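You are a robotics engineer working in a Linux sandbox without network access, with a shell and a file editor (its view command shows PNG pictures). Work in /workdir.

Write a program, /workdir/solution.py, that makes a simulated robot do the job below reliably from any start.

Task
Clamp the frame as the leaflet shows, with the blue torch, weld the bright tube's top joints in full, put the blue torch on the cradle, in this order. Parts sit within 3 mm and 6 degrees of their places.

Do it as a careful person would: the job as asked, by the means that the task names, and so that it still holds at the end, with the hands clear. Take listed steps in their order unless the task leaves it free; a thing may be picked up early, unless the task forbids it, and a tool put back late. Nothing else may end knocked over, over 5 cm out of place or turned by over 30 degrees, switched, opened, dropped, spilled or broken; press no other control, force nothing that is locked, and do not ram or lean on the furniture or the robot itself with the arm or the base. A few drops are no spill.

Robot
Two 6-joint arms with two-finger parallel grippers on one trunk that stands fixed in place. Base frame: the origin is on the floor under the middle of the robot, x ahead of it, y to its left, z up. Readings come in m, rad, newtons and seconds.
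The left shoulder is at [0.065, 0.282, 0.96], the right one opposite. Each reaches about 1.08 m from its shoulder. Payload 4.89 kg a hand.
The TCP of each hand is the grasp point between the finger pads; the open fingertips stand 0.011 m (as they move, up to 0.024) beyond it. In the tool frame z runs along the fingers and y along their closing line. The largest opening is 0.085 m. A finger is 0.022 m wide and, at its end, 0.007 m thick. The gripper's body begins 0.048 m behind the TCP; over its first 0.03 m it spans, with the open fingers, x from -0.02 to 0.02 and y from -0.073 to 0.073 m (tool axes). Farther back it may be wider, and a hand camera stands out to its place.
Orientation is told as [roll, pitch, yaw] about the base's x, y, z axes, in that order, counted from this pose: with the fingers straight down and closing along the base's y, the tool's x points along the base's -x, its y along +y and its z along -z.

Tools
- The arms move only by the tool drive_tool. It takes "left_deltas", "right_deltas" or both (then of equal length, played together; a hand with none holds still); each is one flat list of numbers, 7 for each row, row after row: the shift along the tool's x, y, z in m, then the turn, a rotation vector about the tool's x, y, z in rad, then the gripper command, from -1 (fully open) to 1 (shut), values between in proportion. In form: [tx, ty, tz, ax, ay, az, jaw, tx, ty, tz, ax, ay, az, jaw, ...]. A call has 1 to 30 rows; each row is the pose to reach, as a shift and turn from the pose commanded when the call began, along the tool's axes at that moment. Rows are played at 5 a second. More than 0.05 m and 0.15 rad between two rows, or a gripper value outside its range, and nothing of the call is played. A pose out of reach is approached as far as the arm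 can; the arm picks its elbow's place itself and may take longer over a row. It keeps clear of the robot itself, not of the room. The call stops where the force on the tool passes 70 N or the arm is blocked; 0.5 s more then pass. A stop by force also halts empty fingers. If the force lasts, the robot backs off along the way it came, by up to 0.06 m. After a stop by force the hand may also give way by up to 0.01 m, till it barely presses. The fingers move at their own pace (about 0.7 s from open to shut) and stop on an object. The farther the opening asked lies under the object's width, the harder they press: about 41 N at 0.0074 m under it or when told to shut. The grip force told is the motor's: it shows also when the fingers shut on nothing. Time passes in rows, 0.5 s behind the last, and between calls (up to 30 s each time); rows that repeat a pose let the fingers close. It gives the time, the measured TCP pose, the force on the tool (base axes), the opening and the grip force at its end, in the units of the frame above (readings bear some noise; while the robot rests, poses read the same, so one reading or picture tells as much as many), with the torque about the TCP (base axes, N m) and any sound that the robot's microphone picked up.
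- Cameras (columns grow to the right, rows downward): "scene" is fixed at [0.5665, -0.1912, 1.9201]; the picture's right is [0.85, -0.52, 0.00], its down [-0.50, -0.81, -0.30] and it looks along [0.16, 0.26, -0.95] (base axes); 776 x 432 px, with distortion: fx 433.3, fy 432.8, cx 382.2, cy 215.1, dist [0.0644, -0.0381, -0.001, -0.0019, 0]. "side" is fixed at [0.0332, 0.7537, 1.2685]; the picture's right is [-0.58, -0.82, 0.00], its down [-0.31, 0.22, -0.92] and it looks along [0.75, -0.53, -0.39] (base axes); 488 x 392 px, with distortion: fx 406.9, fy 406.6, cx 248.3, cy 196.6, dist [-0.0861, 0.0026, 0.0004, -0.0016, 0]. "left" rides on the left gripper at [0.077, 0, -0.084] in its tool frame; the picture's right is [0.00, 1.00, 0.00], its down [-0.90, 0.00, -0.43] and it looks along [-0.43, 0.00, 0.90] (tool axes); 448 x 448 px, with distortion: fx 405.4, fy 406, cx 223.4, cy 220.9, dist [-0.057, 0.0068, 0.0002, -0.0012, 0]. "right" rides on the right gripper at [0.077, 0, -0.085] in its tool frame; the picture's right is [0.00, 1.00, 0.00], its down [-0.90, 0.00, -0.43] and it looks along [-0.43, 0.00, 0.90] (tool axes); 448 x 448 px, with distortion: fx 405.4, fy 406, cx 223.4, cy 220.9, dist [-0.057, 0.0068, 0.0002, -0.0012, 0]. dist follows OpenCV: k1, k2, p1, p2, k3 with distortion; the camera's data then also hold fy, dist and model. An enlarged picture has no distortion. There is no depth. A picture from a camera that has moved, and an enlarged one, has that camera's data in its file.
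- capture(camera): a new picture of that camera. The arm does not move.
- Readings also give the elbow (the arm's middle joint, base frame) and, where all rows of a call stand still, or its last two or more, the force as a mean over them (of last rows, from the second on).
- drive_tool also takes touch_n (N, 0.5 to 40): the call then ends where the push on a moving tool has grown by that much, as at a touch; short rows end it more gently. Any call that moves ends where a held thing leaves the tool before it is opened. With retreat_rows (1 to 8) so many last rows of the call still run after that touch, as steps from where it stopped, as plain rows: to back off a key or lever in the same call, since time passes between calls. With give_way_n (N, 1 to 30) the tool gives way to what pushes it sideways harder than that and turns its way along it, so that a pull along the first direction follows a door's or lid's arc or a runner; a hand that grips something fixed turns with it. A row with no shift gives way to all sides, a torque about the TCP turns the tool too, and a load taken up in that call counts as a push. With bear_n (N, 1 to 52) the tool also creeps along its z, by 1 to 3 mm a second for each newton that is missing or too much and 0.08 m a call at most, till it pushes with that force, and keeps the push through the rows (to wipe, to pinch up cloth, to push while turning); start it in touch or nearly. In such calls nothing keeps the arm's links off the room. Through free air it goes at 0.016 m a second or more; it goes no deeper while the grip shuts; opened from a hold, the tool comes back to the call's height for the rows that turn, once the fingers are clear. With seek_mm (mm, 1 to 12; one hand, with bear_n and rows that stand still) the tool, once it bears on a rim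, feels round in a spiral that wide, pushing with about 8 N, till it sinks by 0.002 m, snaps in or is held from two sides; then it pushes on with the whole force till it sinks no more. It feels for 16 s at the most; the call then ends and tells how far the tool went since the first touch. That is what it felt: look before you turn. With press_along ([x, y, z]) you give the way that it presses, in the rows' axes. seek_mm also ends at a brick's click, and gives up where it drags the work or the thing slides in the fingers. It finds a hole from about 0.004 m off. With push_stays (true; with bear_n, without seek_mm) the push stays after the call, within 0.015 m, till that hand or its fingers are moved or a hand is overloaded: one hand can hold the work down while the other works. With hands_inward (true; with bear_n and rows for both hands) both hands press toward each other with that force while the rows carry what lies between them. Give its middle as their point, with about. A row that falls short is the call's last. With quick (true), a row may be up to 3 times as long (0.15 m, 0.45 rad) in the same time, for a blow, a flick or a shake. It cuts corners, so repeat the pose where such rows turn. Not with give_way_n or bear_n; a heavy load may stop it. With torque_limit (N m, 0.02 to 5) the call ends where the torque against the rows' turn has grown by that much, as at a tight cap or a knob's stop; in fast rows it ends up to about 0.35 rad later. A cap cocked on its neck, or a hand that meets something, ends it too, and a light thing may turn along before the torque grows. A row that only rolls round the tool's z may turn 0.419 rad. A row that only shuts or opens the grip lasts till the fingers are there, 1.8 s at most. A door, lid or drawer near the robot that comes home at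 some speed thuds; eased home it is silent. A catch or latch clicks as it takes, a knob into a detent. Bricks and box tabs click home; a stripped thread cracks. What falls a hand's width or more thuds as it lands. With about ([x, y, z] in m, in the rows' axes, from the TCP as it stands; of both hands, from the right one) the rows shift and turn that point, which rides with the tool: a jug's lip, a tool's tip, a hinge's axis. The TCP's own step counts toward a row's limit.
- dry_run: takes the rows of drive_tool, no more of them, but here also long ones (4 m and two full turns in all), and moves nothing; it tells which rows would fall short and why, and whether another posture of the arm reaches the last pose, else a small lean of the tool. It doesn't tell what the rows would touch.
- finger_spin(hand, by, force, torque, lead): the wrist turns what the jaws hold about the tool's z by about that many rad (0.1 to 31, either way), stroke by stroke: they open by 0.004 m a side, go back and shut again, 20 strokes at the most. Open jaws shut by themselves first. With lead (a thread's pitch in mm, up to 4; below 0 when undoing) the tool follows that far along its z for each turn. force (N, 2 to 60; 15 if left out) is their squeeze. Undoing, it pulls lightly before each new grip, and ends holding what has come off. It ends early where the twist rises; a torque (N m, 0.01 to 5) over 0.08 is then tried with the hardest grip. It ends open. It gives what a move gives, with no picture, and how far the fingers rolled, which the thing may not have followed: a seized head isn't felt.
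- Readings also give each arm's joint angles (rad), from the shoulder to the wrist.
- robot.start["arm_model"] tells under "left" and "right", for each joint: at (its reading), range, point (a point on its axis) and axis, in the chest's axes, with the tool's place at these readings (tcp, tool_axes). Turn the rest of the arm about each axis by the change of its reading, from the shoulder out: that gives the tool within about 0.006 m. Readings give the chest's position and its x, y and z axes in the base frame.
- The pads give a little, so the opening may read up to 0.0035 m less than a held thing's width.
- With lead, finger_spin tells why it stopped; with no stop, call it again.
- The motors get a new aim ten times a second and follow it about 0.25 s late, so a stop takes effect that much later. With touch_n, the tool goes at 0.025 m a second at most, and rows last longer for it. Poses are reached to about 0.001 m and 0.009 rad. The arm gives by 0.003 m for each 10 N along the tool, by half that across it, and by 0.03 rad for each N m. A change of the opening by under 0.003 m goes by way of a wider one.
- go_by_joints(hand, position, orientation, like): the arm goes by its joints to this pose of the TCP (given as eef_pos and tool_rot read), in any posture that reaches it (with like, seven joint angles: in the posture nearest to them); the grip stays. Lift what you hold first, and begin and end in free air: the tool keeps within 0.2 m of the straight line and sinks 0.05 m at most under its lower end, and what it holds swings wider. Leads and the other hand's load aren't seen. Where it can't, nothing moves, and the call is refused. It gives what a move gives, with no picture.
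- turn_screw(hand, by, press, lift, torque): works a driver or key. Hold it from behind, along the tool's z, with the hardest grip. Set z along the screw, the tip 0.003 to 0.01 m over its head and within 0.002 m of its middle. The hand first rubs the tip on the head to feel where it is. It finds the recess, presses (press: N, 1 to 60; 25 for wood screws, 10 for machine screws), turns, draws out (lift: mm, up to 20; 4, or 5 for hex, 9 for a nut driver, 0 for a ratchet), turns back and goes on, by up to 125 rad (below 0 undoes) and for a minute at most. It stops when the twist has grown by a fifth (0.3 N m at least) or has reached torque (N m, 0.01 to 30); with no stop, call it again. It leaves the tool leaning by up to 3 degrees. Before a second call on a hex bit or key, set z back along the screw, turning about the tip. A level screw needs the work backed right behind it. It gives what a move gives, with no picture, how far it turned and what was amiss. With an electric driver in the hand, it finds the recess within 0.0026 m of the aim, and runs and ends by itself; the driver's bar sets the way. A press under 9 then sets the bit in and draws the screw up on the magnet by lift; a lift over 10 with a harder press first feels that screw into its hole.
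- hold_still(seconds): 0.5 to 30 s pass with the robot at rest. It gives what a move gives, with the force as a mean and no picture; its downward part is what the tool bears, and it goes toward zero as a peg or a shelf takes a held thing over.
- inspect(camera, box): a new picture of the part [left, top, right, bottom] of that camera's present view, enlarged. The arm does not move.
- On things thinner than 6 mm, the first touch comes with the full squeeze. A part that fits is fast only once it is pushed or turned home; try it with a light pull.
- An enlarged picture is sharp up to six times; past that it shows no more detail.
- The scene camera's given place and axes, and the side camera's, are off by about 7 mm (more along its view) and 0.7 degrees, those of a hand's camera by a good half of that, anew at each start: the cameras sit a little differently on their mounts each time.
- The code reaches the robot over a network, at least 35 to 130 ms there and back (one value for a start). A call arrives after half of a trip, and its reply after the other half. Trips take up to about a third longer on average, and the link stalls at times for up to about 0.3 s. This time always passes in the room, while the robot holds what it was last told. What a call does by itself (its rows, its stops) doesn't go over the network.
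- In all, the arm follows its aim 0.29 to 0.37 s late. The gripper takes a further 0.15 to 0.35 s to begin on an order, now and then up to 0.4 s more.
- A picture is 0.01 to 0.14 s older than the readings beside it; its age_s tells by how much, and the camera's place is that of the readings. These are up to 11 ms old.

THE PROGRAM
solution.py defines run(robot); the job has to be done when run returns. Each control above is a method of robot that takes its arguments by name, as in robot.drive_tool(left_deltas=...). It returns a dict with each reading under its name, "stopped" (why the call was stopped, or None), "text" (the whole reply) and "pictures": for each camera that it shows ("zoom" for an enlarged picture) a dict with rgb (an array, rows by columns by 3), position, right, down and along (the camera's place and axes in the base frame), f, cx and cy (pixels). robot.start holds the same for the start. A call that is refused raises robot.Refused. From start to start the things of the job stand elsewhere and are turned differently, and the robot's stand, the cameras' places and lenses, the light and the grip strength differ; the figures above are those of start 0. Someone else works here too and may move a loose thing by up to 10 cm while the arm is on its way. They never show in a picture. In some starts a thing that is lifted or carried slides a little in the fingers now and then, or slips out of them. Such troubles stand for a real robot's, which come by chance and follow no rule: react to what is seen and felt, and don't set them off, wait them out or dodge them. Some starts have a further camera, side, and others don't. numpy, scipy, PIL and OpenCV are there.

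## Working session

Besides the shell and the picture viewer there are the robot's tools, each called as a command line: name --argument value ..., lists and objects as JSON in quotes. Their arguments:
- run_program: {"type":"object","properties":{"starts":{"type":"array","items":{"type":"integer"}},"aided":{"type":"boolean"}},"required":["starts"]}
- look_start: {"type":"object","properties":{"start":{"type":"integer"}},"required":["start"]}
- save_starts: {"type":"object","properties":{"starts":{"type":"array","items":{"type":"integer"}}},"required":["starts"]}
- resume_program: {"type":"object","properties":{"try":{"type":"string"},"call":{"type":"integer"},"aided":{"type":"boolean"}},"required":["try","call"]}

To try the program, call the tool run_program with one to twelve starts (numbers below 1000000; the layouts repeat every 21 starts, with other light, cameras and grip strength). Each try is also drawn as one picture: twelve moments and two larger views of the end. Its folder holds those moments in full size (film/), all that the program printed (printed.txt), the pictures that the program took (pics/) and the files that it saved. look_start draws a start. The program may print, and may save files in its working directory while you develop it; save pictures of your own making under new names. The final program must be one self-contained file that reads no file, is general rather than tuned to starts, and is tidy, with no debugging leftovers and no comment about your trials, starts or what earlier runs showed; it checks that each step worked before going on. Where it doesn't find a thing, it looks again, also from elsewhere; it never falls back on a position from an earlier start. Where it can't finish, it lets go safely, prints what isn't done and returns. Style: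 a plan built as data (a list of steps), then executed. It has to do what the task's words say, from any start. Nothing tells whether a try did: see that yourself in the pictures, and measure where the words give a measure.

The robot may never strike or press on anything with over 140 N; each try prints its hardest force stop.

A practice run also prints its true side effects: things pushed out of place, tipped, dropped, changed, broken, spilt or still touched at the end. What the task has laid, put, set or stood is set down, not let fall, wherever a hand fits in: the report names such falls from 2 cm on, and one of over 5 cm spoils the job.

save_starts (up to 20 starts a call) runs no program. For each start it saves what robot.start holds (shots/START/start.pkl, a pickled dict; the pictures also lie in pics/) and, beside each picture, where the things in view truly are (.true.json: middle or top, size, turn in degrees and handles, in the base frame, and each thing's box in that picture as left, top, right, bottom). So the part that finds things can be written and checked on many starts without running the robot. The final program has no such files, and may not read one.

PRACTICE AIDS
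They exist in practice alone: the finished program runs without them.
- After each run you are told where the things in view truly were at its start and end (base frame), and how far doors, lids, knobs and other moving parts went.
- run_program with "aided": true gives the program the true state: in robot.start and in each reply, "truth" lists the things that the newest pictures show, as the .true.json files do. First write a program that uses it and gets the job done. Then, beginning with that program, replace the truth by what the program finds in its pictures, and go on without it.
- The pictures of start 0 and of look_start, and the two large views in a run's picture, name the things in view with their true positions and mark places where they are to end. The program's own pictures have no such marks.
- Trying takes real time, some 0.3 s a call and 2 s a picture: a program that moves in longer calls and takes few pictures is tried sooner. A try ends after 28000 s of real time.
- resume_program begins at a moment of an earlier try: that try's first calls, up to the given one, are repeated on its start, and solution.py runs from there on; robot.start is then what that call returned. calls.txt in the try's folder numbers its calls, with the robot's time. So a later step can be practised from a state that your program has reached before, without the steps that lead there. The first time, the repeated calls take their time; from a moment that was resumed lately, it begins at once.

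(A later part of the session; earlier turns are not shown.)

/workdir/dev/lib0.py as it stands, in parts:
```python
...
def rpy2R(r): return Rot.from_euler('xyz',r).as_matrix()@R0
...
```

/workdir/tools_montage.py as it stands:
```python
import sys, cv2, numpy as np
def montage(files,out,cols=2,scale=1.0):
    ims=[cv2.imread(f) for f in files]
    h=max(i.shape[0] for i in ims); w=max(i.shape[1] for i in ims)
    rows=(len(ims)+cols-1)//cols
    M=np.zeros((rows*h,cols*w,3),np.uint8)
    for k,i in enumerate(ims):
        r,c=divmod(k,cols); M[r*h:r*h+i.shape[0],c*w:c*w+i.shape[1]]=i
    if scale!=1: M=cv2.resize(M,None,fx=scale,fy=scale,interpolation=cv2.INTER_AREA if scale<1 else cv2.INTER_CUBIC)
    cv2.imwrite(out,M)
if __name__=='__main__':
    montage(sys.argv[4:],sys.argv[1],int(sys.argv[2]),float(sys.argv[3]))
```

run_program --starts '[9]' --aided true

```text
start 9: the program ran to its end; ended at 88 s after 96 calls; force stops 0; side effects: none; picture: runs/005_start9/film.png
truly, at the start (base frame, m): yellow nest middle [0.676, 0.232, 0.757], turned 0.0 degrees; yellow nest middle [0.676, 0.142, 0.757], turned 0.0 degrees; yellow nest middle [0.656, -0.232, 0.756], turned -108.0 degrees; yellow nest middle [0.835, -0.19, 0.756], turned 104.0 degrees; dark beam middle [0.905, 0.372, 0.752], turned -156.0 degrees; dark beam middle [0.762, 0.513, 0.752], turned 97.0 degrees; bright tube middle [0.72, 0.337, 0.752], turned -159.0 degrees; blue torch middle [0.925, -0.259, 0.806], turned -90.0 degrees; cradle top [0.925, -0.27, 0.813], turned -90.0 degrees; left fixture clamp arm middle [0.817, 0.218, 0.861], turned to 80.0 degrees (shut -2.0, open 82.0); left fixture clamp lever middle [0.817, 0.313, 0.833], turned to 60.0 degrees (shut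 0.0, open 60.0); right fixture clamp arm middle [0.817, -0.018, 0.861], turned to 80.0 degrees (shut -2.0, open 82.0); right fixture clamp lever middle [0.817, -0.113, 0.833], turned to 60.0 degrees (shut 0.0, open 60.0)
truly, at the end (base frame, m): yellow nest middle [0.676, 0.232, 0.757], turned 0.0 degrees; yellow nest middle [0.676, 0.142, 0.757], turned 0.0 degrees; yellow nest middle [0.656, -0.232, 0.756], turned -108.0 degrees; yellow nest middle [0.835, -0.19, 0.756], turned 104.0 degrees; dark beam middle [0.905, 0.372, 0.752], turned -156.0 degrees; dark beam middle [0.762, 0.513, 0.752], turned 97.0 degrees; bright tube middle [0.72, 0.337, 0.752], turned -159.0 degrees; blue torch middle [0.925, -0.259, 0.806], turned -90.0 degrees; cradle top [0.925, -0.27, 0.813], turned -90.0 degrees; left fixture clamp lever middle [0.817, 0.313, 0.833], turned to 60.0 degrees (shut 0.0, open 60.0); left fixture clamp arm middle [0.817, 0.218, 0.861], turned to 80.0 degrees (shut -2.0, open 82.0)
truly, parts that move: left fixture clamp arm turns from -2 (shut) to 82 (open) degrees: 80 at the start, 80 to 80 on the way, 80 at the end; left fixture clamp lever turns from 0 (shut) to 60 (open) degrees: 60 at the start, 60 to 60 on the way, 60 at the end; right fixture clamp arm turns from -2 (shut) to 82 (open) degrees: 80 at the start, 80 to 80 on the way, 80 at the end; right fixture clamp lever turns from 0 (shut) to 60 (open) degrees: 60 at the start, 60 to 60 on the way, 60 at the end; blue torch trigger slides from 0 (shut) to 5 (open) mm: -0 at the start, -0 to -0 on the way, -0 at the end; orange welder switch turns from 0 (shut) to 90 (open) degrees: 90 at the start, 90 to 90 on the way, 90 at the end
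.6929, 0.1004, 0.9431] [-0.29, -25.21, 0.11] F [0.6, 0.2, -0.6] T [-0.02, 0.01, 0.0] op 0.0852 0.1 stop None ["left joints allow a turn about the tool's z of: [3.316, -2.618]"]
 t 22.2 left [0.7454, 0.0235, 0.9651] [20.28, -9.91, -0.29] F [0.3, -0.4, -0.2] T [0.01, 0.01, -0.03] op 0.0852 0.0 stop None ["left joints allow a turn about the tool's z of: [3.491, -2.443]"]
 t 24.4 left [0.7453, 0.1764, 0.9628] [-20.4, -9.97, 0.17] F [0.1, -0.2, -0.5] T [0.01, 0.0, 0.0] op 0.0852 0.0 stop None ["left joints allow a turn about the tool's z of: [2.967, -2.967]"]
 t 27.5 left [0.7694, 0.0344, 0.9782] [-13.92, -5.27, 70.7] F [0.1, 0.0, -0.1] T [0.01, 0.02, 0.0] op 0.0852 0.1 stop None ["left joints allow a turn about the tool's z of: [4.538, -1.396]"]
 t 33.5 left [0.7696, 0.1652, 0.9782] [13.81, -5.33, -70.42] F [0.0, 0.1, 0.3] T [-0.01, 0.01, 0.0] op 0.0852 0.1 stop None ["left joints allow a turn about the tool's z of: [1.92, -4.014]"]
 t 41.4 left [0.8237, 0.0565, 0.9977] [-13.06, 15.3, 138.43] F [0.4, 0.2, -0.8] T [0.01, 0.03, -0.01] op 0.0852 0.2 stop None ["left joints allow a turn about the tool's z of: [5.76, -0.175]"]
 t 51.7 left [0.8099, 0.1344, 0.9968] [13.12, 21.6, -147.48] F [-1.2, 0.0, -0.4] T [0.0, -0.01, 0.0] op 0.0852 0.1 stop None ["left joints allow a turn about the tool's z of: [0.524, -5.411]"]
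 t 63.5 right [0.7245, 0.1, 0.9665] [-0.29, -14.9, 0.17] F [0.3, -0.1, 1.1] T [0.03, 0.03, 0.01] op 0.0852 0.0 stop None ["right joints allow a turn about the tool's z of: [2.443, -3.491]"]
 t 65.2 right [0.7137, 0.0242, 0.9435] [20.34, -20.17, -0.23] F [-0.2, -0.2, 0.3] T [-0.03, -0.01, 0.0] op 0.0852 0.0 stop None ["right joints allow a turn about the tool's z of: [2.618, -3.316]"]
 t 67.3 right [0.6996, 0.1748, 0.9309] [-19.88, -24.92, -0.29] F [0.2, 0.1, -0.6] T [-0.03, -0.04, -0.02] op 0.0852 0.0 stop None ["right joints allow a turn about the tool's z of: [2.269, -3.84]"]
 t 70.4 right [0.7353, 0.0352, 0.9625] [-23.78, -8.19, 72.14] F [-0.2, -1.0, -0.4] T [-0.02, 0.02, 0.01] op 0.0852 0.0 stop None ["right joints allow a turn about the tool's z of: [3.84, -2.269]"]
 t 76.3 right [0.7338, 0.1655, 0.9619] [23.72, -8.19, -71.68] F [0.1, 0.0, -0.4] T [0.0, 0.02, -0.02] op 0.0852 0.1 stop None ["right joints allow a turn about the tool's z of: [1.222, -4.712]"]
 t 79.4 right [0.7835, 0.1043, 0.9937] [13.52, 28.42, -133.79] F [0.0, 0.1, 0.8] T [0.05, 0.0, 0.02] op 0.0852 0.0 stop None ["right joints allow a turn about the tool's z of: [0.175, -5.934]"]
```

```bash
cd /workdir; D=$(ls -d runs/* | tail -1); ls $D; cut -c1-330 $D/printed.txt
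```

```text
calib9.pkl
calls.txt
film
film.png
pics
printed.txt
solution.py
prec t 1.9 left [0.7504, 0.2004, 0.9994] [0.17, -10.03, 19.77] F [0.4, 0.5, -0.2] T [0.02, 0.0, 0.0] op 0.0852 0.1 stop None ["left joints allow a turn about the tool's z of: [3.491, -2.443]"]
prec t 2.8 left [0.75, 0.1999, 0.9996] [0.0, -9.68, 20.28] F [0.7, -0.2, -0.4] T [0.0, -0.03, 0.02] op 0.0852 0.0 stop None ["left joints allow a turn about the tool's z of: [3.491, -2.443]"]
prec t 3.6 left [0.7494, 0.1998, 1.0008] [-0.29, -10.26, 19.94] F [-0.5, 0.6, -0.5] T [0.04, 0.01, -0.06] op 0.0852 0.0 stop None ["left joints allow a turn about the tool's z of: [3.491, -2.443]"]
prec t 4.4 left [0.7503, 0.2003, 0.9998] [0.23, -10.08, 19.77] F [-0.7, -0.3, 0.4] T [-0.04, 0.01, 0.0] op 0.0852 0.1 stop None ["left joints allow a turn about the tool's z of: [3.491, -2.443]"]
prec t 5.3 left [0.7494, 0.1995, 1.001] [0.11, -10.2, 20.28] F [0.2, -0.2, -0.7] T [-0.01, 0.0, 0.0] op 0.0852 0.0 stop None ["left joints allow a turn about the tool's z of: [3.491, -2.443]"]
hold t 6.3 left [0.7494, 0.1995, 1.0009] [0.11, -10.08, 20.28] F [0.2, 0.3, 0.6] T [0.03, 0.02, -0.01] op 0.0852 0.1 stop None []
hold t 7.4 left [0.7494, 0.1995, 1.0009] [0.11, -10.08, 20.28] F [-0.1, 1.0, 0.6] T [0.01, -0.02, 0.02] op 0.0852 0.0 stop None []
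x.3 t 8.2 left [0.7494, 0.1995, 1.0009] [0.11, -10.08, 20.28] F [-1.5, -0.3, 0.0] T [0.02, -0.04, -0.02] op 0.0852 0.1 stop None ["left joints allow a turn about the tool's z of: [3.491, -2.443]"]
x.3 t 9.0 left [0.7494, 0.1995, 1.0009] [0.11, -10.08, 20.28] F [-1.0, 0.1, 0.0] T [0.0, 0.05, 0.03] op 0.0852 0.0 stop None ["left joints allow a turn about the tool's z of: [3.491, -2.443]"]
x.3 t 9.9 left [0.7494, 0.1995, 1.0009] [0.11, -10.2, 20.28] F [0.1, 0.1, -1.0] T [0.01, 0.01, -0.03] op 0.0852 0.0 stop None ["left joints allow a turn about the tool's z of: [3.491, -2.443]"]
x.3 t 10.7 left [0.7488, 0.199, 1.001] [0.11, -10.2, 20.28] F [0.6, 1.1, -0.1] T [-0.03, -0.01, 0.01] op 0.0852 0.0 stop None ["left joints allow a turn about the tool's z of: [3.491, -2.443]"]
x.3 t 11.5 left [0.7488, 0.1991, 1.0009] [0.11, -10.08, 20.28] F [0.1, 0.4, -0.8] T [0.01, -0.04, 0.01] op 0.0852 0.1 stop None ["left joints allow a turn about the tool's z of: [3.491, -2.443]"]
x.3 t 12.4 left [0.7488, 0.1991, 1.0009] [0.11, -10.08, 20.28] F [-0.6, -0.8, 0.2] T [0.01, -0.02, 0.01] op 0.0852 0.0 stop None ["left joints allow a turn about the tool's z of: [3.491, -2.443]"]
rz t 13.4 left [0.7488, 0.1991, 1.0009] [0.11, -10.08, 20.28] F [0.5, -0.6, -0.3] T [0.03, 0.03, -0.01] op 0.0852 0.0 stop None ["left joints allow a turn about the tool's z of: [3.491, -2.443]"]
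rz t 14.3 left [0.7488, 0.1991, 1.0009] [0.11, -10.08, 20.28] F [1.1, -0.1, 0.5] T [-0.01, 0.0, -0.02] op 0.0852 0.2 stop None ["left joints allow a turn about the tool's z of: [3.491, -2.443]"]
rz t 15.1 left [0.7489, 0.1993, 1.0009] [0.0, -9.74, 19.82] F [0.3, -1.0, -0.9] T [0.01, 0.01, -0.03] op 0.0852 0.0 stop None ["left joints allow a turn about the tool's z of: [3.491, -2.443]"]
rz t 15.9 left [0.7489, 0.1992, 1.001] [0.0, -9.74, 19.82] F [0.3, 0.3, 0.6] T [-0.02, 0.01, 0.0] op 0.0852 0.1 stop None ["left joints allow a turn about the tool's z of: [3.491, -2.443]"]
 t 19.0 left [0.7615, 0.0997, 0.985] [0.29, -5.1, 0.0] F [-0.2, -0.7, 0.2] T [0.0, 0.01, 0.02] op 0.0852 0.1 stop None ["left joints allow a turn about the tool's z of: [3.316, -2.793]"]
 t 20.5 left [0.6929, 0.1004, 0.9431] [-0.29, -25.21, 0.11] F [0.6, 0.2, -0.6] T [-0.02, 0.01, 0.0] op 0.0852 0.1 stop None ["left joints allow a turn about the tool's z of: [3.316, -2.618]"]
 t 22.2 left [0.7454, 0.0235, 0.9651] [20.28, -9.91, -0.29] F [0.3, -0.4, -0.2] T [0.01, 0.01, -0.03] op 0.0852 0.0 stop None ["left joints allow a turn about the tool's z of: [3.491, -2.443]"]
 t 24.4 left [0.7453, 0.1764, 0.9628] [-20.4, -9.97, 0.17] F [0.1, -0.2, -0.5] T [0.01, 0.0, 0.0] op 0.0852 0.0 stop None ["left joints allow a turn about the tool's z of: [2.967, -2.967]"]
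 t 27.5 left [0.7694, 0.0344, 0.9782] [-13.92, -5.27, 70.7] F [0.1, 0.0, -0.1] T [0.01, 0.02, 0.0] op 0.0852 0.1 stop None ["left joints allow a turn about the tool's z of: [4.538, -1.396]"]
 t 33.5 left [0.7696, 0.1652, 0.9782] [13.81, -5.33, -70.42] F [0.0, 0.1, 0.3] T [-0.01, 0.01, 0.0] op 0.0852 0.1 stop None ["left joints allow a turn about the tool's z of: [1.92, -4.014]"]
 t 41.4 left [0.8237, 0.0565, 0.9977] [-13.06, 15.3, 138.43] F [0.4, 0.2, -0.8] T [0.01, 0.03, -0.01] op 0.0852 0.2 stop None ["left joints allow a turn about the tool's z of: [5.76, -0.175]"]
 t 51.7 left [0.8099, 0.1344, 0.9968] [13.12, 21.6, -147.48] F [-1.2, 0.0, -0.4] T [0.0, -0.01, 0.0] op 0.0852 0.1 stop None ["left joints allow a turn about the tool's z of: [0.524, -5.411]"]
 t 63.5 right [0.7245, 0.1, 0.9665] [-0.29, -14.9, 0.17] F [0.3, -0.1, 1.1] T [0.03, 0.03, 0.01] op 0.0852 0.0 stop None ["right joints allow a turn about the tool's z of: [2.443, -3.491]"]
 t 65.2 right [0.7137, 0.0242, 0.9435] [20.34, -20.17, -0.23] F [-0.2, -0.2, 0.3] T [-0.03, -0.01, 0.0] op 0.0852 0.0 stop None ["right joints allow a turn about the tool's z of: [2.618, -3.316]"]
 t 67.3 right [0.6996, 0.1748, 0.9309] [-19.88, -24.92, -0.29] F [0.2, 0.1, -0.6] T [-0.03, -0.04, -0.02] op 0.0852 0.0 stop None ["right joints allow a turn about the tool's z of: [2.269, -3.84]"]
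 t 70.4 right [0.7353, 0.0352, 0.9625] [-23.78, -8.19, 72.14] F [-0.2, -1.0, -0.4] T [-0.02, 0.02, 0.01] op 0.0852 0.0 stop None ["right joints allow a turn about the tool's z of: [3.84, -2.269]"]
 t 76.3 right [0.7338, 0.1655, 0.9619] [23.72, -8.19, -71.68] F [0.1, 0.0, -0.4] T [0.0, 0.02, -0.02] op 0.0852 0.1 stop None ["right joints allow a turn about the tool's z of: [1.222, -4.712]"]
 t 79.4 right [0.7835, 0.1043, 0.9937] [13.52, 28.42, -133.79] F [0.0, 0.1, 0.8] T [0.05, 0.0, 0.02] op 0.0852 0.0 stop None ["right joints allow a turn about the tool's z of: [0.175, -5.934]"]
```

```bash
cd /workdir; cat > dev/a1.py <<'E'
import pickle,numpy as np,sys
sys.path.insert(0,'dev')
from lib0 import *
np.set_printoptions(precision=4,suppress=True,linewidth=200)
log=pickle.load(open('runs/005_start9/calib9.pkl','rb'))
print(log[0][2].keys(), log[1][2].keys())
for h,tag,r,l in log:
    for n,c in r['pictures'].items():
        p=np.array(l[h+'_eef_pos']); R=rpy2R(l[h+'_tool_rot'])
        Rc=np.c_[c['right'],c['down'],c['along']]
        print(h,n,R.T@(c['position']-p),np.degrees(Rot.from_matrix(R.T@Rc).as_euler('xyz')),c['f'],c['cx'],c['cy'],c['rgb'].shape, r.get(h+'_eef_pos'))
E
python3 dev/a1.py | head -40; cat runs/005_start9/calls.txt | head -30
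```

```text
dict_keys(['stopped', 'text', 'taken', 'pictures']) dict_keys(['stopped', 'text', '1.32 times; it has an f, cx and cy of its own', 'truth', 'pictures'])
left left [ 0.0772 -0.0001 -0.0841] [-25.4778  -0.1352  90.0052] 405.4 223.4 220.9 (448, 448, 3) None
left zoom [ 0.0771  0.0001 -0.084 ] [-25.4841  -0.1598  89.9864] 533.3 224.0 223.8 (448, 448, 3) None
left zoom [ 0.0772  0.0003 -0.0841] [-25.5047  -0.19    89.9671] 786.2 225.2 382.9 (448, 448, 3) None
left zoom [ 0.077   0.0004 -0.0841] [-25.5253  -0.2088  89.9648] 975.9 224.5 65.3 (448, 448, 3) None
left left [ 0.0774  0.0003 -0.0843] [-25.4139  -0.0946  89.9236] 405.4 223.4 220.9 (448, 448, 3) None
left zoom [ 0.0773  0.0002 -0.0845] [-25.3934  -0.0817  89.9287] 533.5 223.3 225.3 (448, 448, 3) None
left zoom [ 0.0772  0.0001 -0.0844] [-25.3549  -0.0637  89.9362] 740.9 223.3 343.2 (448, 448, 3) None
left zoom [ 0.0771  0.0001 -0.0843] [-25.32    -0.056   89.9413] 1029.0 223.3 109.6 (448, 448, 3) None
left left [ 0.0774 -0.0005 -0.0837] [-25.5082  -0.0826  90.0006] 405.4 223.4 220.9 (448, 448, 3) None
left zoom [ 0.0774 -0.0007 -0.0834] [-25.4951  -0.0793  90.0115] 534.9 223.3 224.5 (448, 448, 3) None
left zoom [ 0.0774 -0.0005 -0.0833] [-25.5049  -0.0962  90.0029] 777.6 213.3 376.5 (448, 448, 3) None
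left zoom [ 0.0775 -0.0002 -0.0835] [-25.5216  -0.1171  89.9871] 993.1 233.3 73.7 (448, 448, 3) None
left left [ 0.0773  0.     -0.0842] [-25.5256  -0.108   90.0044] 405.4 223.4 220.9 (448, 448, 3) None
left zoom [ 0.0773 -0.0003 -0.0842] [-25.5195  -0.0991  90.0187] 531.5 222.0 223.2 (448, 448, 3) None
left zoom [ 0.0773 -0.0001 -0.0841] [-25.5032  -0.0842  90.0191] 775.9 232.1 374.0 (448, 448, 3) None
left zoom [ 0.0773  0.0004 -0.0842] [-25.4937  -0.0779  90.0134] 992.6 210.9 71.3 (448, 448, 3) None
left left [ 0.0771  0.0002 -0.084 ] [-25.4017   0.0321  89.9635] 405.4 223.4 220.9 (448, 448, 3) None
left zoom [ 0.0773  0.0003 -0.0842] [-25.3979   0.015   89.999 ] 533.3 226.7 223.8 (448, 448, 3) None
left zoom [ 0.0772  0.0005 -0.0843] [-25.39    -0.0016  90.0138] 810.6 60.9 258.6 (448, 448, 3) None
left zoom [ 0.0772  0.0006 -0.0844] [-25.3826  -0.0259  90.0241] 950.2 397.0 189.2 (448, 448, 3) None
left left [ 0.0769 -0.0006 -0.0843] [-25.5605  -0.0118  89.9351] 405.4 223.4 220.9 (448, 448, 3) None
left zoom [ 0.0771 -0.0006 -0.0843] [-25.5625   0.0078  89.9047] 531.4 221.9 225.8 (448, 448, 3) None
left zoom [ 0.077  -0.0007 -0.0844] [-25.5612   0.0196  89.8805] 809.1 388.3 262.5 (448, 448, 3) None
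left zoom [ 0.077  -0.0007 -0.0844] [-25.5602   0.0282  89.8692] 949.4 53.3 191.5 (448, 448, 3) None
left left [ 0.0763  0.0004 -0.0835] [-25.4236   0.0265  90.0336] 405.4 223.4 220.9 (448, 448, 3) None
left zoom [ 0.0762  0.0004 -0.0836] [-25.4059   0.0161  90.0617] 531.5 224.6 225.3 (448, 448, 3) None
left zoom [ 0.0761  0.0005 -0.0838] [-25.3956   0.0076  90.0858] 880.2 112.4 78.8 (448, 448, 3) None
left zoom [ 0.0762  0.0005 -0.0838] [-25.3881   0.0052  90.1055] 877.6 336.1 373.7 (448, 448, 3) None
left left [ 0.0765 -0.0005 -0.0843] [-25.5184   0.0861  89.9562] 405.4 223.4 220.9 (448, 448, 3) None
left zoom [ 0.0766 -0.0005 -0.0844] [-25.5025   0.0945  89.9274] 533.1 224.0 225.3 (448, 448, 3) None
left zoom [ 0.0765 -0.0005 -0.0845] [-25.4947   0.1     89.9119] 873.0 309.1 62.7 (448, 448, 3) None
left zoom [ 0.0765 -0.0006 -0.0846] [-25.4801   0.1015  89.8987] 889.0 140.4 390.1 (448, 448, 3) None
right right [ 0.0773 -0.0001 -0.0844] [-25.4746  -0.0851  89.9725] 405.4 223.4 220.9 (448, 448, 3) None
right zoom [ 0.0774 -0.0002 -0.0841] [-25.479   -0.0584  89.9663] 535.0 221.9 221.7 (448, 448, 3) None
right zoom [ 0.0774 -0.0006 -0.0841] [-25.4952  -0.0293  89.9755] 762.9 220.3 361.0 (448, 448, 3) None
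right zoom [ 0.0772 -0.0006 -0.0846] [-25.5238   0.0006  89.9755] 1006.7 222.0 79.3 (448, 448, 3) None
right right [ 0.0769 -0.0003 -0.0849] [-25.5087  -0.1103  89.9555] 405.4 223.4 220.9 (448, 448, 3) None
right zoom [ 0.0768 -0.0005 -0.0848] [-25.4514  -0.1218  89.9631] 533.5 224.6 227.9 (448, 448, 3) None
right zoom [ 0.0768 -0.0002 -0.0847] [-25.4476  -0.13    89.954 ] 752.9 204.1 360.4 (448, 448, 3) None
1 1.9 s drive_tool
2 2.8 s drive_tool
3 3.6 s drive_tool
4 4.4 s drive_tool
5 5.3 s drive_tool
6 6.3 s hold_still
7 7.4 s hold_still
8 8.2 s drive_tool
9 9.0 s drive_tool
10 9.9 s drive_tool
11 10.7 s drive_tool
12 11.5 s drive_tool
13 12.4 s drive_tool
14 13.4 s drive_tool
15 14.3 s drive_tool
16 15.1 s drive_tool
17 15.9 s drive_tool
18 17.8 s drive_tool
19 19.0 s drive_tool
20 19.1 s capture
21 19.1 s inspect
22 19.2 s inspect
23 19.2 s inspect
24 20.5 s drive_tool
25 20.6 s capture
26 20.6 s inspect
27 20.7 s inspect
28 20.8 s inspect
29 22.2 s drive_tool
30 22.3 s capture
```

```bash
cd /workdir; F=($(ls runs/005_start9/pics/*zoom.png)); python3 tools_montage.py m1.png 4 1 ${F[0]} ${F[1]} ${F[2]} ${F[4]} ${F[5]} ${F[12]} ${F[13]} ${F[14]} ${F[21]} ${F[22]} ${F[34]} ${F[35]}
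```

```text
(no output)
```

View /workdir/m1.png

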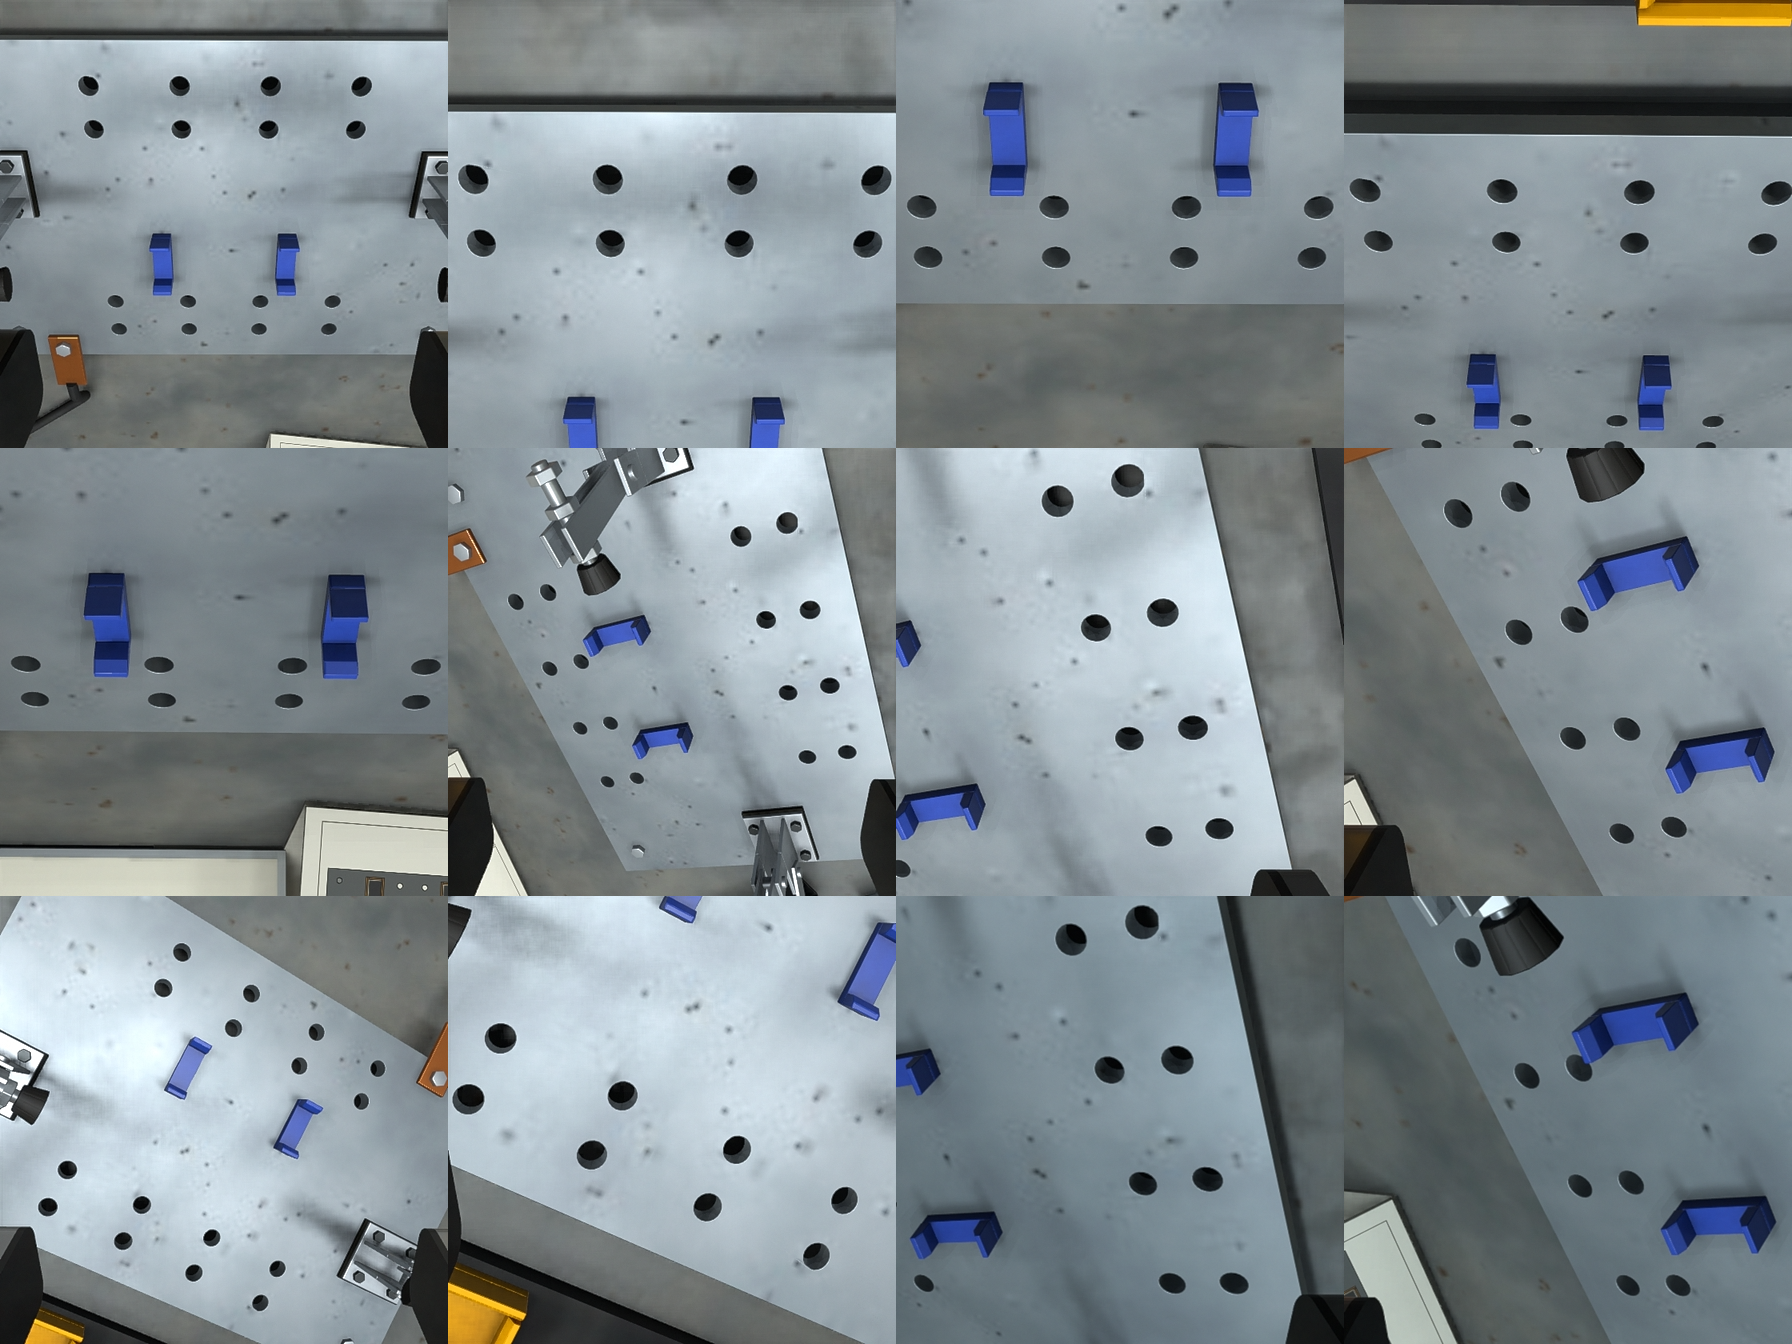

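```bash
cd /workdir; cat > dev/a2.py <<'E'
import pickle,numpy as np,sys
sys.path.insert(0,'dev')
from lib0 import *
from scipy.optimize import least_squares
np.set_printoptions(precision=4,suppress=True,linewidth=200)
log=pickle.load(open('runs/005_start9/calib9.pkl','rb'))
def blobs(rgb):
    g=rgb.astype(np.float32).mean(2)
    bg=cv2.morphologyEx(g,cv2.MORPH_CLOSE,cv2.getStructuringElement(cv2.MORPH_ELLIPSE,(45,45)))
    r=g/np.maximum(bg,1)
    U=4
    ru=cv2.resize(r,None,fx=U,fy=U,interpolation=cv2.INTER_LINEAR)
    m=(ru<0.68).astype(np.uint8)
    cs,_=cv2.findContours(m,cv2.RETR_EXTERNAL,cv2.CHAIN_APPROX_NONE)
    out=[]
    for c in cs:
        if len(c)<100: continue
        (x,y),(a,b),t=cv2.fitEllipse(c)
        A=cv2.contourArea(c)
        if abs(A/(np.pi*a*b/4)-1)>0.015 or max(a,b)>45*U or c.min()<2 or c.max()>448*U-3: continue
        out.append([(x+.5)/U-.5,(y+.5)/U-.5,max(a,b)/U])
    return np.array(out)
obs=[];cams=[]
for h,tag,r,l in log:
    if 'zoom' not in r['pictures']: continue
    c=r['pictures']['zoom']; Rc=np.c_[c['right'],c['down'],c['along']]
    Rc=Rot.from_matrix(Rc).as_matrix()
    cams.append((h,c['position'],Rc,c['f'],c['cx'],c['cy'],l))
    for u,v,d in blobs(c['rgb']):
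        ray=Rc@[(u-c['cx'])/c['f'],(v-c['cy'])/c['f'],1]
        t=(0.77-c['position'][2])/ray[2]; P=c['position']+t*ray
        obs.append((len(cams)-1,u,v,P[0],P[1],d*t/c['f']))
obs=np.array(obs)
print(np.round(obs[obs[:,0]==0][:,3:],4))
xs=np.array([0.772,0.797,0.903,0.928]); ys=0.1+np.array([-.075,-.025,.025,.075])
G=np.array([[x,y] for x in xs for y in ys])
D=np.linalg.norm(obs[:,None,3:5]-G[None],axis=2); idx=D.argmin(1); ok=D.min(1)<0.012
print(ok.sum(),len(ok))
obs=obs[ok]; idx=idx[ok]
pickle.dump((obs,idx,cams),open('dev/obs9.pkl','wb'))
def res(x,percam=False):
    he={'left':x[:6],'right':x[6:12]}; H=np.c_[x[13:45].reshape(16,2),np.full(16,x[12])]
    out=[]
    for k,(h,p,R,f,cx,cy,l) in enumerate(cams):
        s=obs[:,0]==k
        Rt=R@Rot.from_rotvec(he[h][3:]).as_matrix(); pt=p+R@he[h][:3]
        q=(H[idx[s]]-pt)@Rt
        e=np.c_[f*q[:,0]/q[:,2]+cx+x[45]-obs[s,1],f*q[:,1]/q[:,2]+cy+x[46]-obs[s,2]]*q[:,2:]/f*1000
        out.append(e)
    return out if percam else np.concatenate(out).ravel()
x0=np.r_[np.zeros(12),0.77,G.ravel(),0,0]
s=least_squares(res,x0,loss='soft_l1',f_scale=0.5,x_scale=np.r_[np.full(45,1e-3),1,1]); x=s.x
print(x[:6],x[6:12],x[12],x[45:]); print(x[13:45].reshape(16,2)); print('rms',np.sqrt((res(x)**2).mean()))
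for k,e in enumerate(res(x,True)):
    if len(e): print(k,cams[k][0],len(e),e.mean(0),e.std(0))
print(np.median(obs[:,5]))
E
python3 dev/a2.py
```

```text
[[0.9373 0.1753 0.0111]
 [0.9371 0.125  0.0109]
 [0.937  0.0748 0.0109]
 [0.9368 0.0246 0.011 ]
 [0.9121 0.1754 0.011 ]
 [0.912  0.1251 0.0109]
 [0.9118 0.0749 0.0109]
 [0.9117 0.0247 0.011 ]
 [0.7865 0.1757 0.0116]
 [0.7864 0.1255 0.0112]
 [0.7862 0.0753 0.0112]
 [0.7861 0.0251 0.0116]
 [0.7614 0.1757 0.0118]
 [0.7613 0.1256 0.0114]
 [0.7612 0.0754 0.0114]
 [0.7611 0.0252 0.0119]]
297 446
[-0.      0.0007  0.3374  0.6028  0.5851  1.0366] [-0.0002 -0.      0.3382  0.1961 -1.6806  0.8193] 0.772099249358487 [37.4723 31.9957]
[[0.8489 0.0997]
 [0.8489 0.0998]
 [0.8489 0.0998]
 [0.849  0.0998]
 [0.8489 0.0998]
 [0.8489 0.0998]
 [0.8489 0.0998]
 [0.8489 0.0998]
 [0.8489 0.0995]
 [0.849  0.0997]
 [0.849  0.0998]
 [0.8491 0.0998]
 [0.849  0.0997]
 [0.849  0.0998]
 [0.8491 0.0997]
 [0.8491 0.0997]]
rms 0.4355115968382767
0 left 16 [-0.2781 -0.3073] [0.1489 0.1753]
1 left 8 [-0.418  -0.3378] [0.1218 0.0152]
2 left 8 [-0.6237 -0.187 ] [0.1563 0.0545]
3 left 16 [-0.206   0.7518] [0.155 0.106]
4 left 11 [-0.0459  0.7362] [0.1444 0.0876]
5 left 8 [0.1406 0.6472] [0.073  0.0431]
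6 left 16 [ 0.0855 -0.1823] [0.1851 0.2039]
7 left 8 [-0.0512 -0.0298] [0.2001 0.0804]
8 left 8 [-0.1082 -0.1208] [0.1156 0.0571]
9 left 15 [ 0.5096 -0.2693] [0.0559 0.0628]
10 left 8 [ 0.4805 -0.1582] [0.0559 0.0254]
11 left 8 [0.3708 0.387 ] [0.1382 0.0567]
12 left 11 [0.0987 0.7951] [0.19   0.1894]
13 left 3 [0.2858 0.7846] [0.0455 0.0962]
14 left 8 [-0.0555  0.9442] [0.11   0.1803]
15 left 8 [-0.0708 -0.6018] [0.0606 0.0616]
17 left 8 [-0.2325 -0.5418] [0.0625 0.0616]
18 left 12 [ 0.1078 -0.453 ] [0.0523 0.0521]
19 left 4 [ 0.0284 -0.4343] [0.0295 0.0228]
20 left 8 [ 0.1498 -0.4391] [0.0283 0.0519]
21 left 12 [0.0176 0.1133] [0.0535 0.0211]
22 left 4 [-0.0264  0.1565] [0.0216 0.0209]
23 left 8 [-0.0895  0.2095] [0.0518 0.0109]
24 right 7 [0.0216 1.6159] [0.3429 0.0636]
26 right 2 [-0.0552  0.956 ] [0.1319 0.027 ]
27 right 1 [-0.4328 -0.8392] [0. 0.]
30 right 5 [-0.0156  0.2844] [0.1192 0.0116]
31 right 2 [-0.2691  0.1188] [0.0281 0.0068]
32 right 2 [-0.4466  0.0745] [0.0339 0.0049]
33 right 11 [-0.1762 -0.5854] [0.1865 0.1688]
34 right 5 [-0.2342 -0.2467] [0.1025 0.1973]
35 right 7 [-0.6663 -0.1002] [0.1065 0.1274]
36 right 9 [ 0.4281 -0.0832] [0.1243 0.1752]
37 right 8 [ 0.5661 -0.2021] [0.044  0.1632]
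38 right 2 [ 0.9268 -0.0067] [0.01   0.0803]
39 right 10 [0.0561 0.1316] [0.2754 0.1456]
40 right 2 [ 0.5057 -0.1169] [0.0937 0.0351]
41 right 8 [-0.1021  0.1818] [0.1691 0.1248]
0.011217778084738766
```

```bash
cd /workdir; sed -i 's/xs=np.array(\[0.772,0.797,0.903,0.928\])/xs=0.85+np.array([-.0875,-.0625,.0625,.0875])/; s/\*q\[:,2:\]\/f\*1000/*0.34\/f*1000/' dev/a2.py; python3 dev/a2.py | tail -n +17
```

```text
437 446
[-0.0005 -0.0026 -0.0143  0.0026 -0.0016 -0.0011] [-0.0039 -0.0006 -0.0064  0.0055 -0.0046  0.0021] 0.7716608547565169 [-0.7852 -0.898 ]
[[0.7537 0.0221]
 [0.7538 0.0739]
 [0.7539 0.1257]
 [0.7541 0.1775]
 [0.7795 0.022 ]
 [0.7797 0.0738]
 [0.7798 0.1256]
 [0.78   0.1774]
 [0.9091 0.0217]
 [0.9093 0.0734]
 [0.9093 0.1253]
 [0.9094 0.1771]
 [0.935  0.0215]
 [0.9351 0.0734]
 [0.9353 0.1252]
 [0.9354 0.177 ]]
rms 0.2727699310062327
0 left 16 [-0.0666 -0.1969] [0.0529 0.0909]
1 left 8 [-0.0665 -0.0927] [0.0405 0.0612]
2 left 8 [ 0.1052 -0.2704] [0.0287 0.0471]
3 left 16 [-0.2247  0.1727] [0.061  0.0365]
4 left 11 [-0.1259  0.3398] [0.0191 0.0183]
5 left 8 [-0.1642  0.4817] [0.0321 0.0184]
6 left 16 [0.4352 0.3244] [0.0954 0.1609]
7 left 8 [-0.0133  0.1293] [0.0662 0.0376]
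8 left 8 [-0.1481  0.1316] [0.052  0.0437]
9 left 15 [ 0.4017 -0.1092] [0.0564 0.066 ]
10 left 8 [-0.3276  0.1526] [0.0914 0.0203]
11 left 8 [-0.5578  0.0142] [0.0677 0.0259]
12 left 16 [0.0859 0.2438] [0.0581 0.0673]
13 left 8 [-0.0369  0.1383] [0.0496 0.029 ]
14 left 8 [0.0661 0.1572] [0.0446 0.0288]
15 left 16 [-0.1731 -0.3637] [0.0838 0.064 ]
16 left 8 [ 0.0536 -0.3615] [0.0332 0.0671]
17 left 8 [-0.0793 -0.3415] [0.0407 0.0325]
18 left 16 [0.0164 0.0012] [0.1045 0.0954]
19 left 8 [0.1919 0.0916] [0.0357 0.0938]
20 left 8 [0.1001 0.1532] [0.0323 0.0994]
21 left 16 [ 0.0094 -0.2395] [0.0337 0.0411]
22 left 8 [ 0.0736 -0.2338] [0.0112 0.0155]
23 left 8 [ 0.1254 -0.2736] [0.0283 0.0322]
24 right 16 [-0.1944  0.2726] [0.0531 0.0376]
25 right 6 [0.5619 0.134 ] [0.023  0.0188]
26 right 7 [ 0.2054 -0.5337] [0.0549 0.0493]
27 right 15 [-0.0266  0.4799] [0.0522 0.0692]
28 right 10 [-0.5255  0.3629] [0.0712 0.0238]
29 right 7 [-0.1762  0.7266] [0.0507 0.0334]
30 right 15 [-0.5514 -0.2194] [0.1112 0.1393]
31 right 9 [ 0.1724 -0.3591] [0.0178 0.0287]
32 right 5 [ 0.2057 -0.297 ] [0.011 0.029]
33 right 15 [ 0.4611 -0.0729] [0.124  0.1066]
34 right 9 [ 0.3623 -0.0812] [0.0912 0.1621]
35 right 7 [0.1059 0.0729] [0.0606 0.0796]
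36 right 13 [-0.2713 -0.3683] [0.0574 0.0264]
37 right 8 [-0.0466 -0.3748] [0.0334 0.0602]
38 right 5 [-0.2225 -0.2771] [0.0367 0.028 ]
39 right 16 [0.1339 0.0441] [0.0291 0.0338]
40 right 8 [0.1131 0.1183] [0.0088 0.0165]
41 right 8 [0.099  0.0648] [0.0307 0.045 ]
0.011324314057827738
```

```bash
cd /workdir; cat > dev/a3.py <<'E'
import pickle,numpy as np,sys
sys.path.insert(0,'dev')
from lib0 import *
from scipy.optimize import least_squares
np.set_printoptions(precision=4,suppress=True,linewidth=200)
obs,idx,cams=pickle.load(open('dev/obs9.pkl','rb'))
G=np.array([[x,y,0] for x in [-.0875,-.0625,.0625,.0875] for y in [-.075,-.025,.025,.075]])
def res(x,percam=False,mode=0):
    he={'left':x[:6],'right':x[6:12]}; H=G@Rot.from_euler('z',x[15]).as_matrix().T+x[12:15]
    out=[]
    for k,(h,p,R,f,cx,cy,l) in enumerate(cams):
        if mode==1:
            Rt=rpy2R(l[h+'_tool_rot']); p=np.array(l[h+'_eef_pos'])+Rt@[0.077,0,-0.0843]; R=Rt@Rot.from_euler('xyz',[-25.5,0,90],degrees=True).as_matrix()
        if mode==2:
            p,R=cams[k//3*3][1:3]
        if mode==3:
            p,R=cams[k//3*3+2][1:3]
        s=obs[:,0]==k
        Rt=R@Rot.from_rotvec(he[h][3:]).as_matrix(); pt=p+R@he[h][:3]
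        q=(H[idx[s]]-pt)@Rt
        e=np.c_[f*q[:,0]/q[:,2]+cx+x[16]-obs[s,1],f*q[:,1]/q[:,2]+cy+x[16]-obs[s,2]]*0.34/f*1000
        out.append(e)
    return out if percam else np.concatenate(out).ravel()
x0=np.r_[np.zeros(12),0.85,0.1,0.77,0,0]
for mode in range(4):
    s=least_squares(res,x0,kwargs=dict(mode=mode),x_scale=np.r_[np.full(16,1e-3),1]); x=s.x
    print(mode,x[:6],x[6:12],x[12:]); print('rms',np.sqrt((res(x,mode=mode)**2).mean()))
    E=res(x,True,mode)
    for k in range(0,len(E),3): print('   ',cams[k][0],*[np.round(E[k+j].mean(0),2) for j in range(3)])
E
python3 dev/a3.py
```

```text
0 [-0.0006 -0.0025 -0.002   0.0024 -0.0015 -0.0012] [-0.0038 -0.0006  0.0056  0.0054 -0.0046  0.0019] [ 0.8447  0.0995  0.7716 -0.0025 -0.8815]
rms 0.2743564536688089
    left [-0.11 -0.2 ] [-0.1 -0.1] [ 0.1  -0.29]
    left [-0.25  0.16] [-0.13  0.34] [-0.15  0.47]
    left [0.43 0.32] [-0.01  0.13] [-0.13  0.11]
    left [ 0.41 -0.1 ] [-0.32  0.17] [-0.55  0.03]
    left [0.04 0.26] [-0.07  0.14] [0.05 0.17]
    left [-0.17 -0.36] [ 0.08 -0.36] [-0.05 -0.36]
    left [ 0.03 -0.  ] [0.24 0.07] [0.13 0.15]
    left [ 0.   -0.22] [ 0.1  -0.22] [ 0.13 -0.27]
    right [-0.18  0.35] [0.61 0.22] [ 0.25 -0.51]
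    right [-0.05  0.43] [-0.55  0.32] [-0.18  0.68]
    right [-0.54 -0.22] [ 0.21 -0.37] [ 0.26 -0.32]
    right [ 0.5 -0.1] [ 0.41 -0.11] [0.16 0.06]
    right [-0.28 -0.35] [-0.02 -0.35] [-0.24 -0.29]
    right [0.08 0.02] [0.09 0.09] [0.06 0.03]
1 [-0.001  -0.002  -0.0026  0.0033  0.0001 -0.003 ] [-0.0037  0.0003  0.0047  0.0058 -0.0046 -0.0012] [ 0.8448  0.1001  0.7725 -0.0007 -0.6782]
rms 0.2368151460946865
    left [-0.22 -0.13] [-0.17 -0.03] [0.  0.1]
    left [ 0.29 -0.05] [ 0.36 -0.06] [ 0.25 -0.2 ]
    left [ 0.14 -0.05] [-0.18 -0.16] [-0.21 -0.32]
    left [-0.18  0.2 ] [-0.59  0.22] [-0.51  0.19]
    left [0.38 0.2 ] [0.35 0.13] [0.3  0.07]
    left [-0.03 -0.17] [ 0.09 -0.05] [ 0.25 -0.18]
    left [-0.26  0.18] [-0.31  0.25] [-0.12  0.33]
    left [-0.04 -0.13] [ 0.05 -0.05] [ 0.07 -0.27]
    right [-0.06 -0.17] [ 0.42 -0.31] [ 0.21 -0.38]
    right [-0.25  0.51] [-0.5   0.34] [-0.14  0.19]
    right [-0.01 -0.14] [ 0.41 -0.24] [ 0.31 -0.01]
    right [-0.03 -0.19] [-0.1  -0.27] [-0.16 -0.41]
    right [-0.08  0.25] [0.1  0.36] [0.16 0.39]
    right [ 0.1  -0.05] [0.05 0.05] [ 0.2  -0.06]
2 [-0.0006 -0.0024 -0.0021  0.0026 -0.001  -0.0014] [-0.0038 -0.0005  0.0056  0.0053 -0.0041  0.0016] [ 0.8447  0.0995  0.7716 -0.0023 -0.6522]
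rms 0.23320785884811807
    left [-0.14 -0.17] [-0.1  -0.07] [0.1  0.05]
    left [-0.27  0.18] [-0.22  0.15] [-0.25  0.02]
    left [0.4  0.35] [0.05 0.15] [0.06 0.15]
    left [ 0.38 -0.07] [-0.04  0.02] [ 0.04 -0.18]
    left [0.   0.27] [-0.06  0.17] [-0.05  0.18]
    left [-0.19 -0.34] [ 0.02 -0.26] [-0.03 -0.31]
    left [0.01 0.02] [0.12 0.17] [-0.04  0.07]
    left [-0.01 -0.2 ] [ 0.08 -0.2 ] [ 0.08 -0.26]
    right [-0.17  0.36] [0.26 0.26] [0.09 0.11]
    right [-0.05  0.44] [-0.29  0.22] [0.04 0.2 ]
    right [-0.53 -0.22] [-0.06 -0.29] [-0.14 -0.26]
    right [ 0.5  -0.09] [ 0.43 -0.25] [ 0.35 -0.2 ]
    right [-0.27 -0.35] [-0.02 -0.25] [-0.14 -0.21]
    right [0.1  0.03] [0.13 0.08] [0.1  0.04]
3 [-0.0008 -0.0025 -0.0019  0.0022 -0.0008 -0.0004] [-0.0035 -0.0007  0.0056  0.005  -0.005   0.0028] [ 0.8447  0.0996  0.7715 -0.0033 -0.658 ]
rms 0.32993502187920076
    left [-0.05 -0.53] [ 0.04 -0.44] [ 0.14 -0.29]
    left [-0.1   0.56] [-0.03  0.53] [-0.14  0.43]
    left [0.22 0.33] [-0.11  0.16] [-0.13  0.11]
    left [-0.19  0.14] [-0.65  0.25] [-0.48  0.01]
    left [0.1  0.24] [0.02 0.11] [0.05 0.16]
    left [-0.12 -0.47] [ 0.13 -0.42] [-0.   -0.42]
    left [0.24 0.03] [0.4  0.14] [0.15 0.11]
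    left [ 0.05 -0.27] [ 0.12 -0.28] [ 0.16 -0.32]
    right [-0.01 -0.24] [ 0.45 -0.27] [ 0.27 -0.51]
    right [-0.36  0.96] [-0.64  0.76] [-0.2   0.69]
    right [-0.02 -0.33] [ 0.4  -0.37] [ 0.3  -0.35]
    right [0.38 0.1 ] [ 0.38 -0.09] [0.16 0.07]
    right [-0.35 -0.45] [-0.09 -0.33] [-0.24 -0.32]
    right [0.01 0.01] [0.02 0.06] [0.03 0.04]
```

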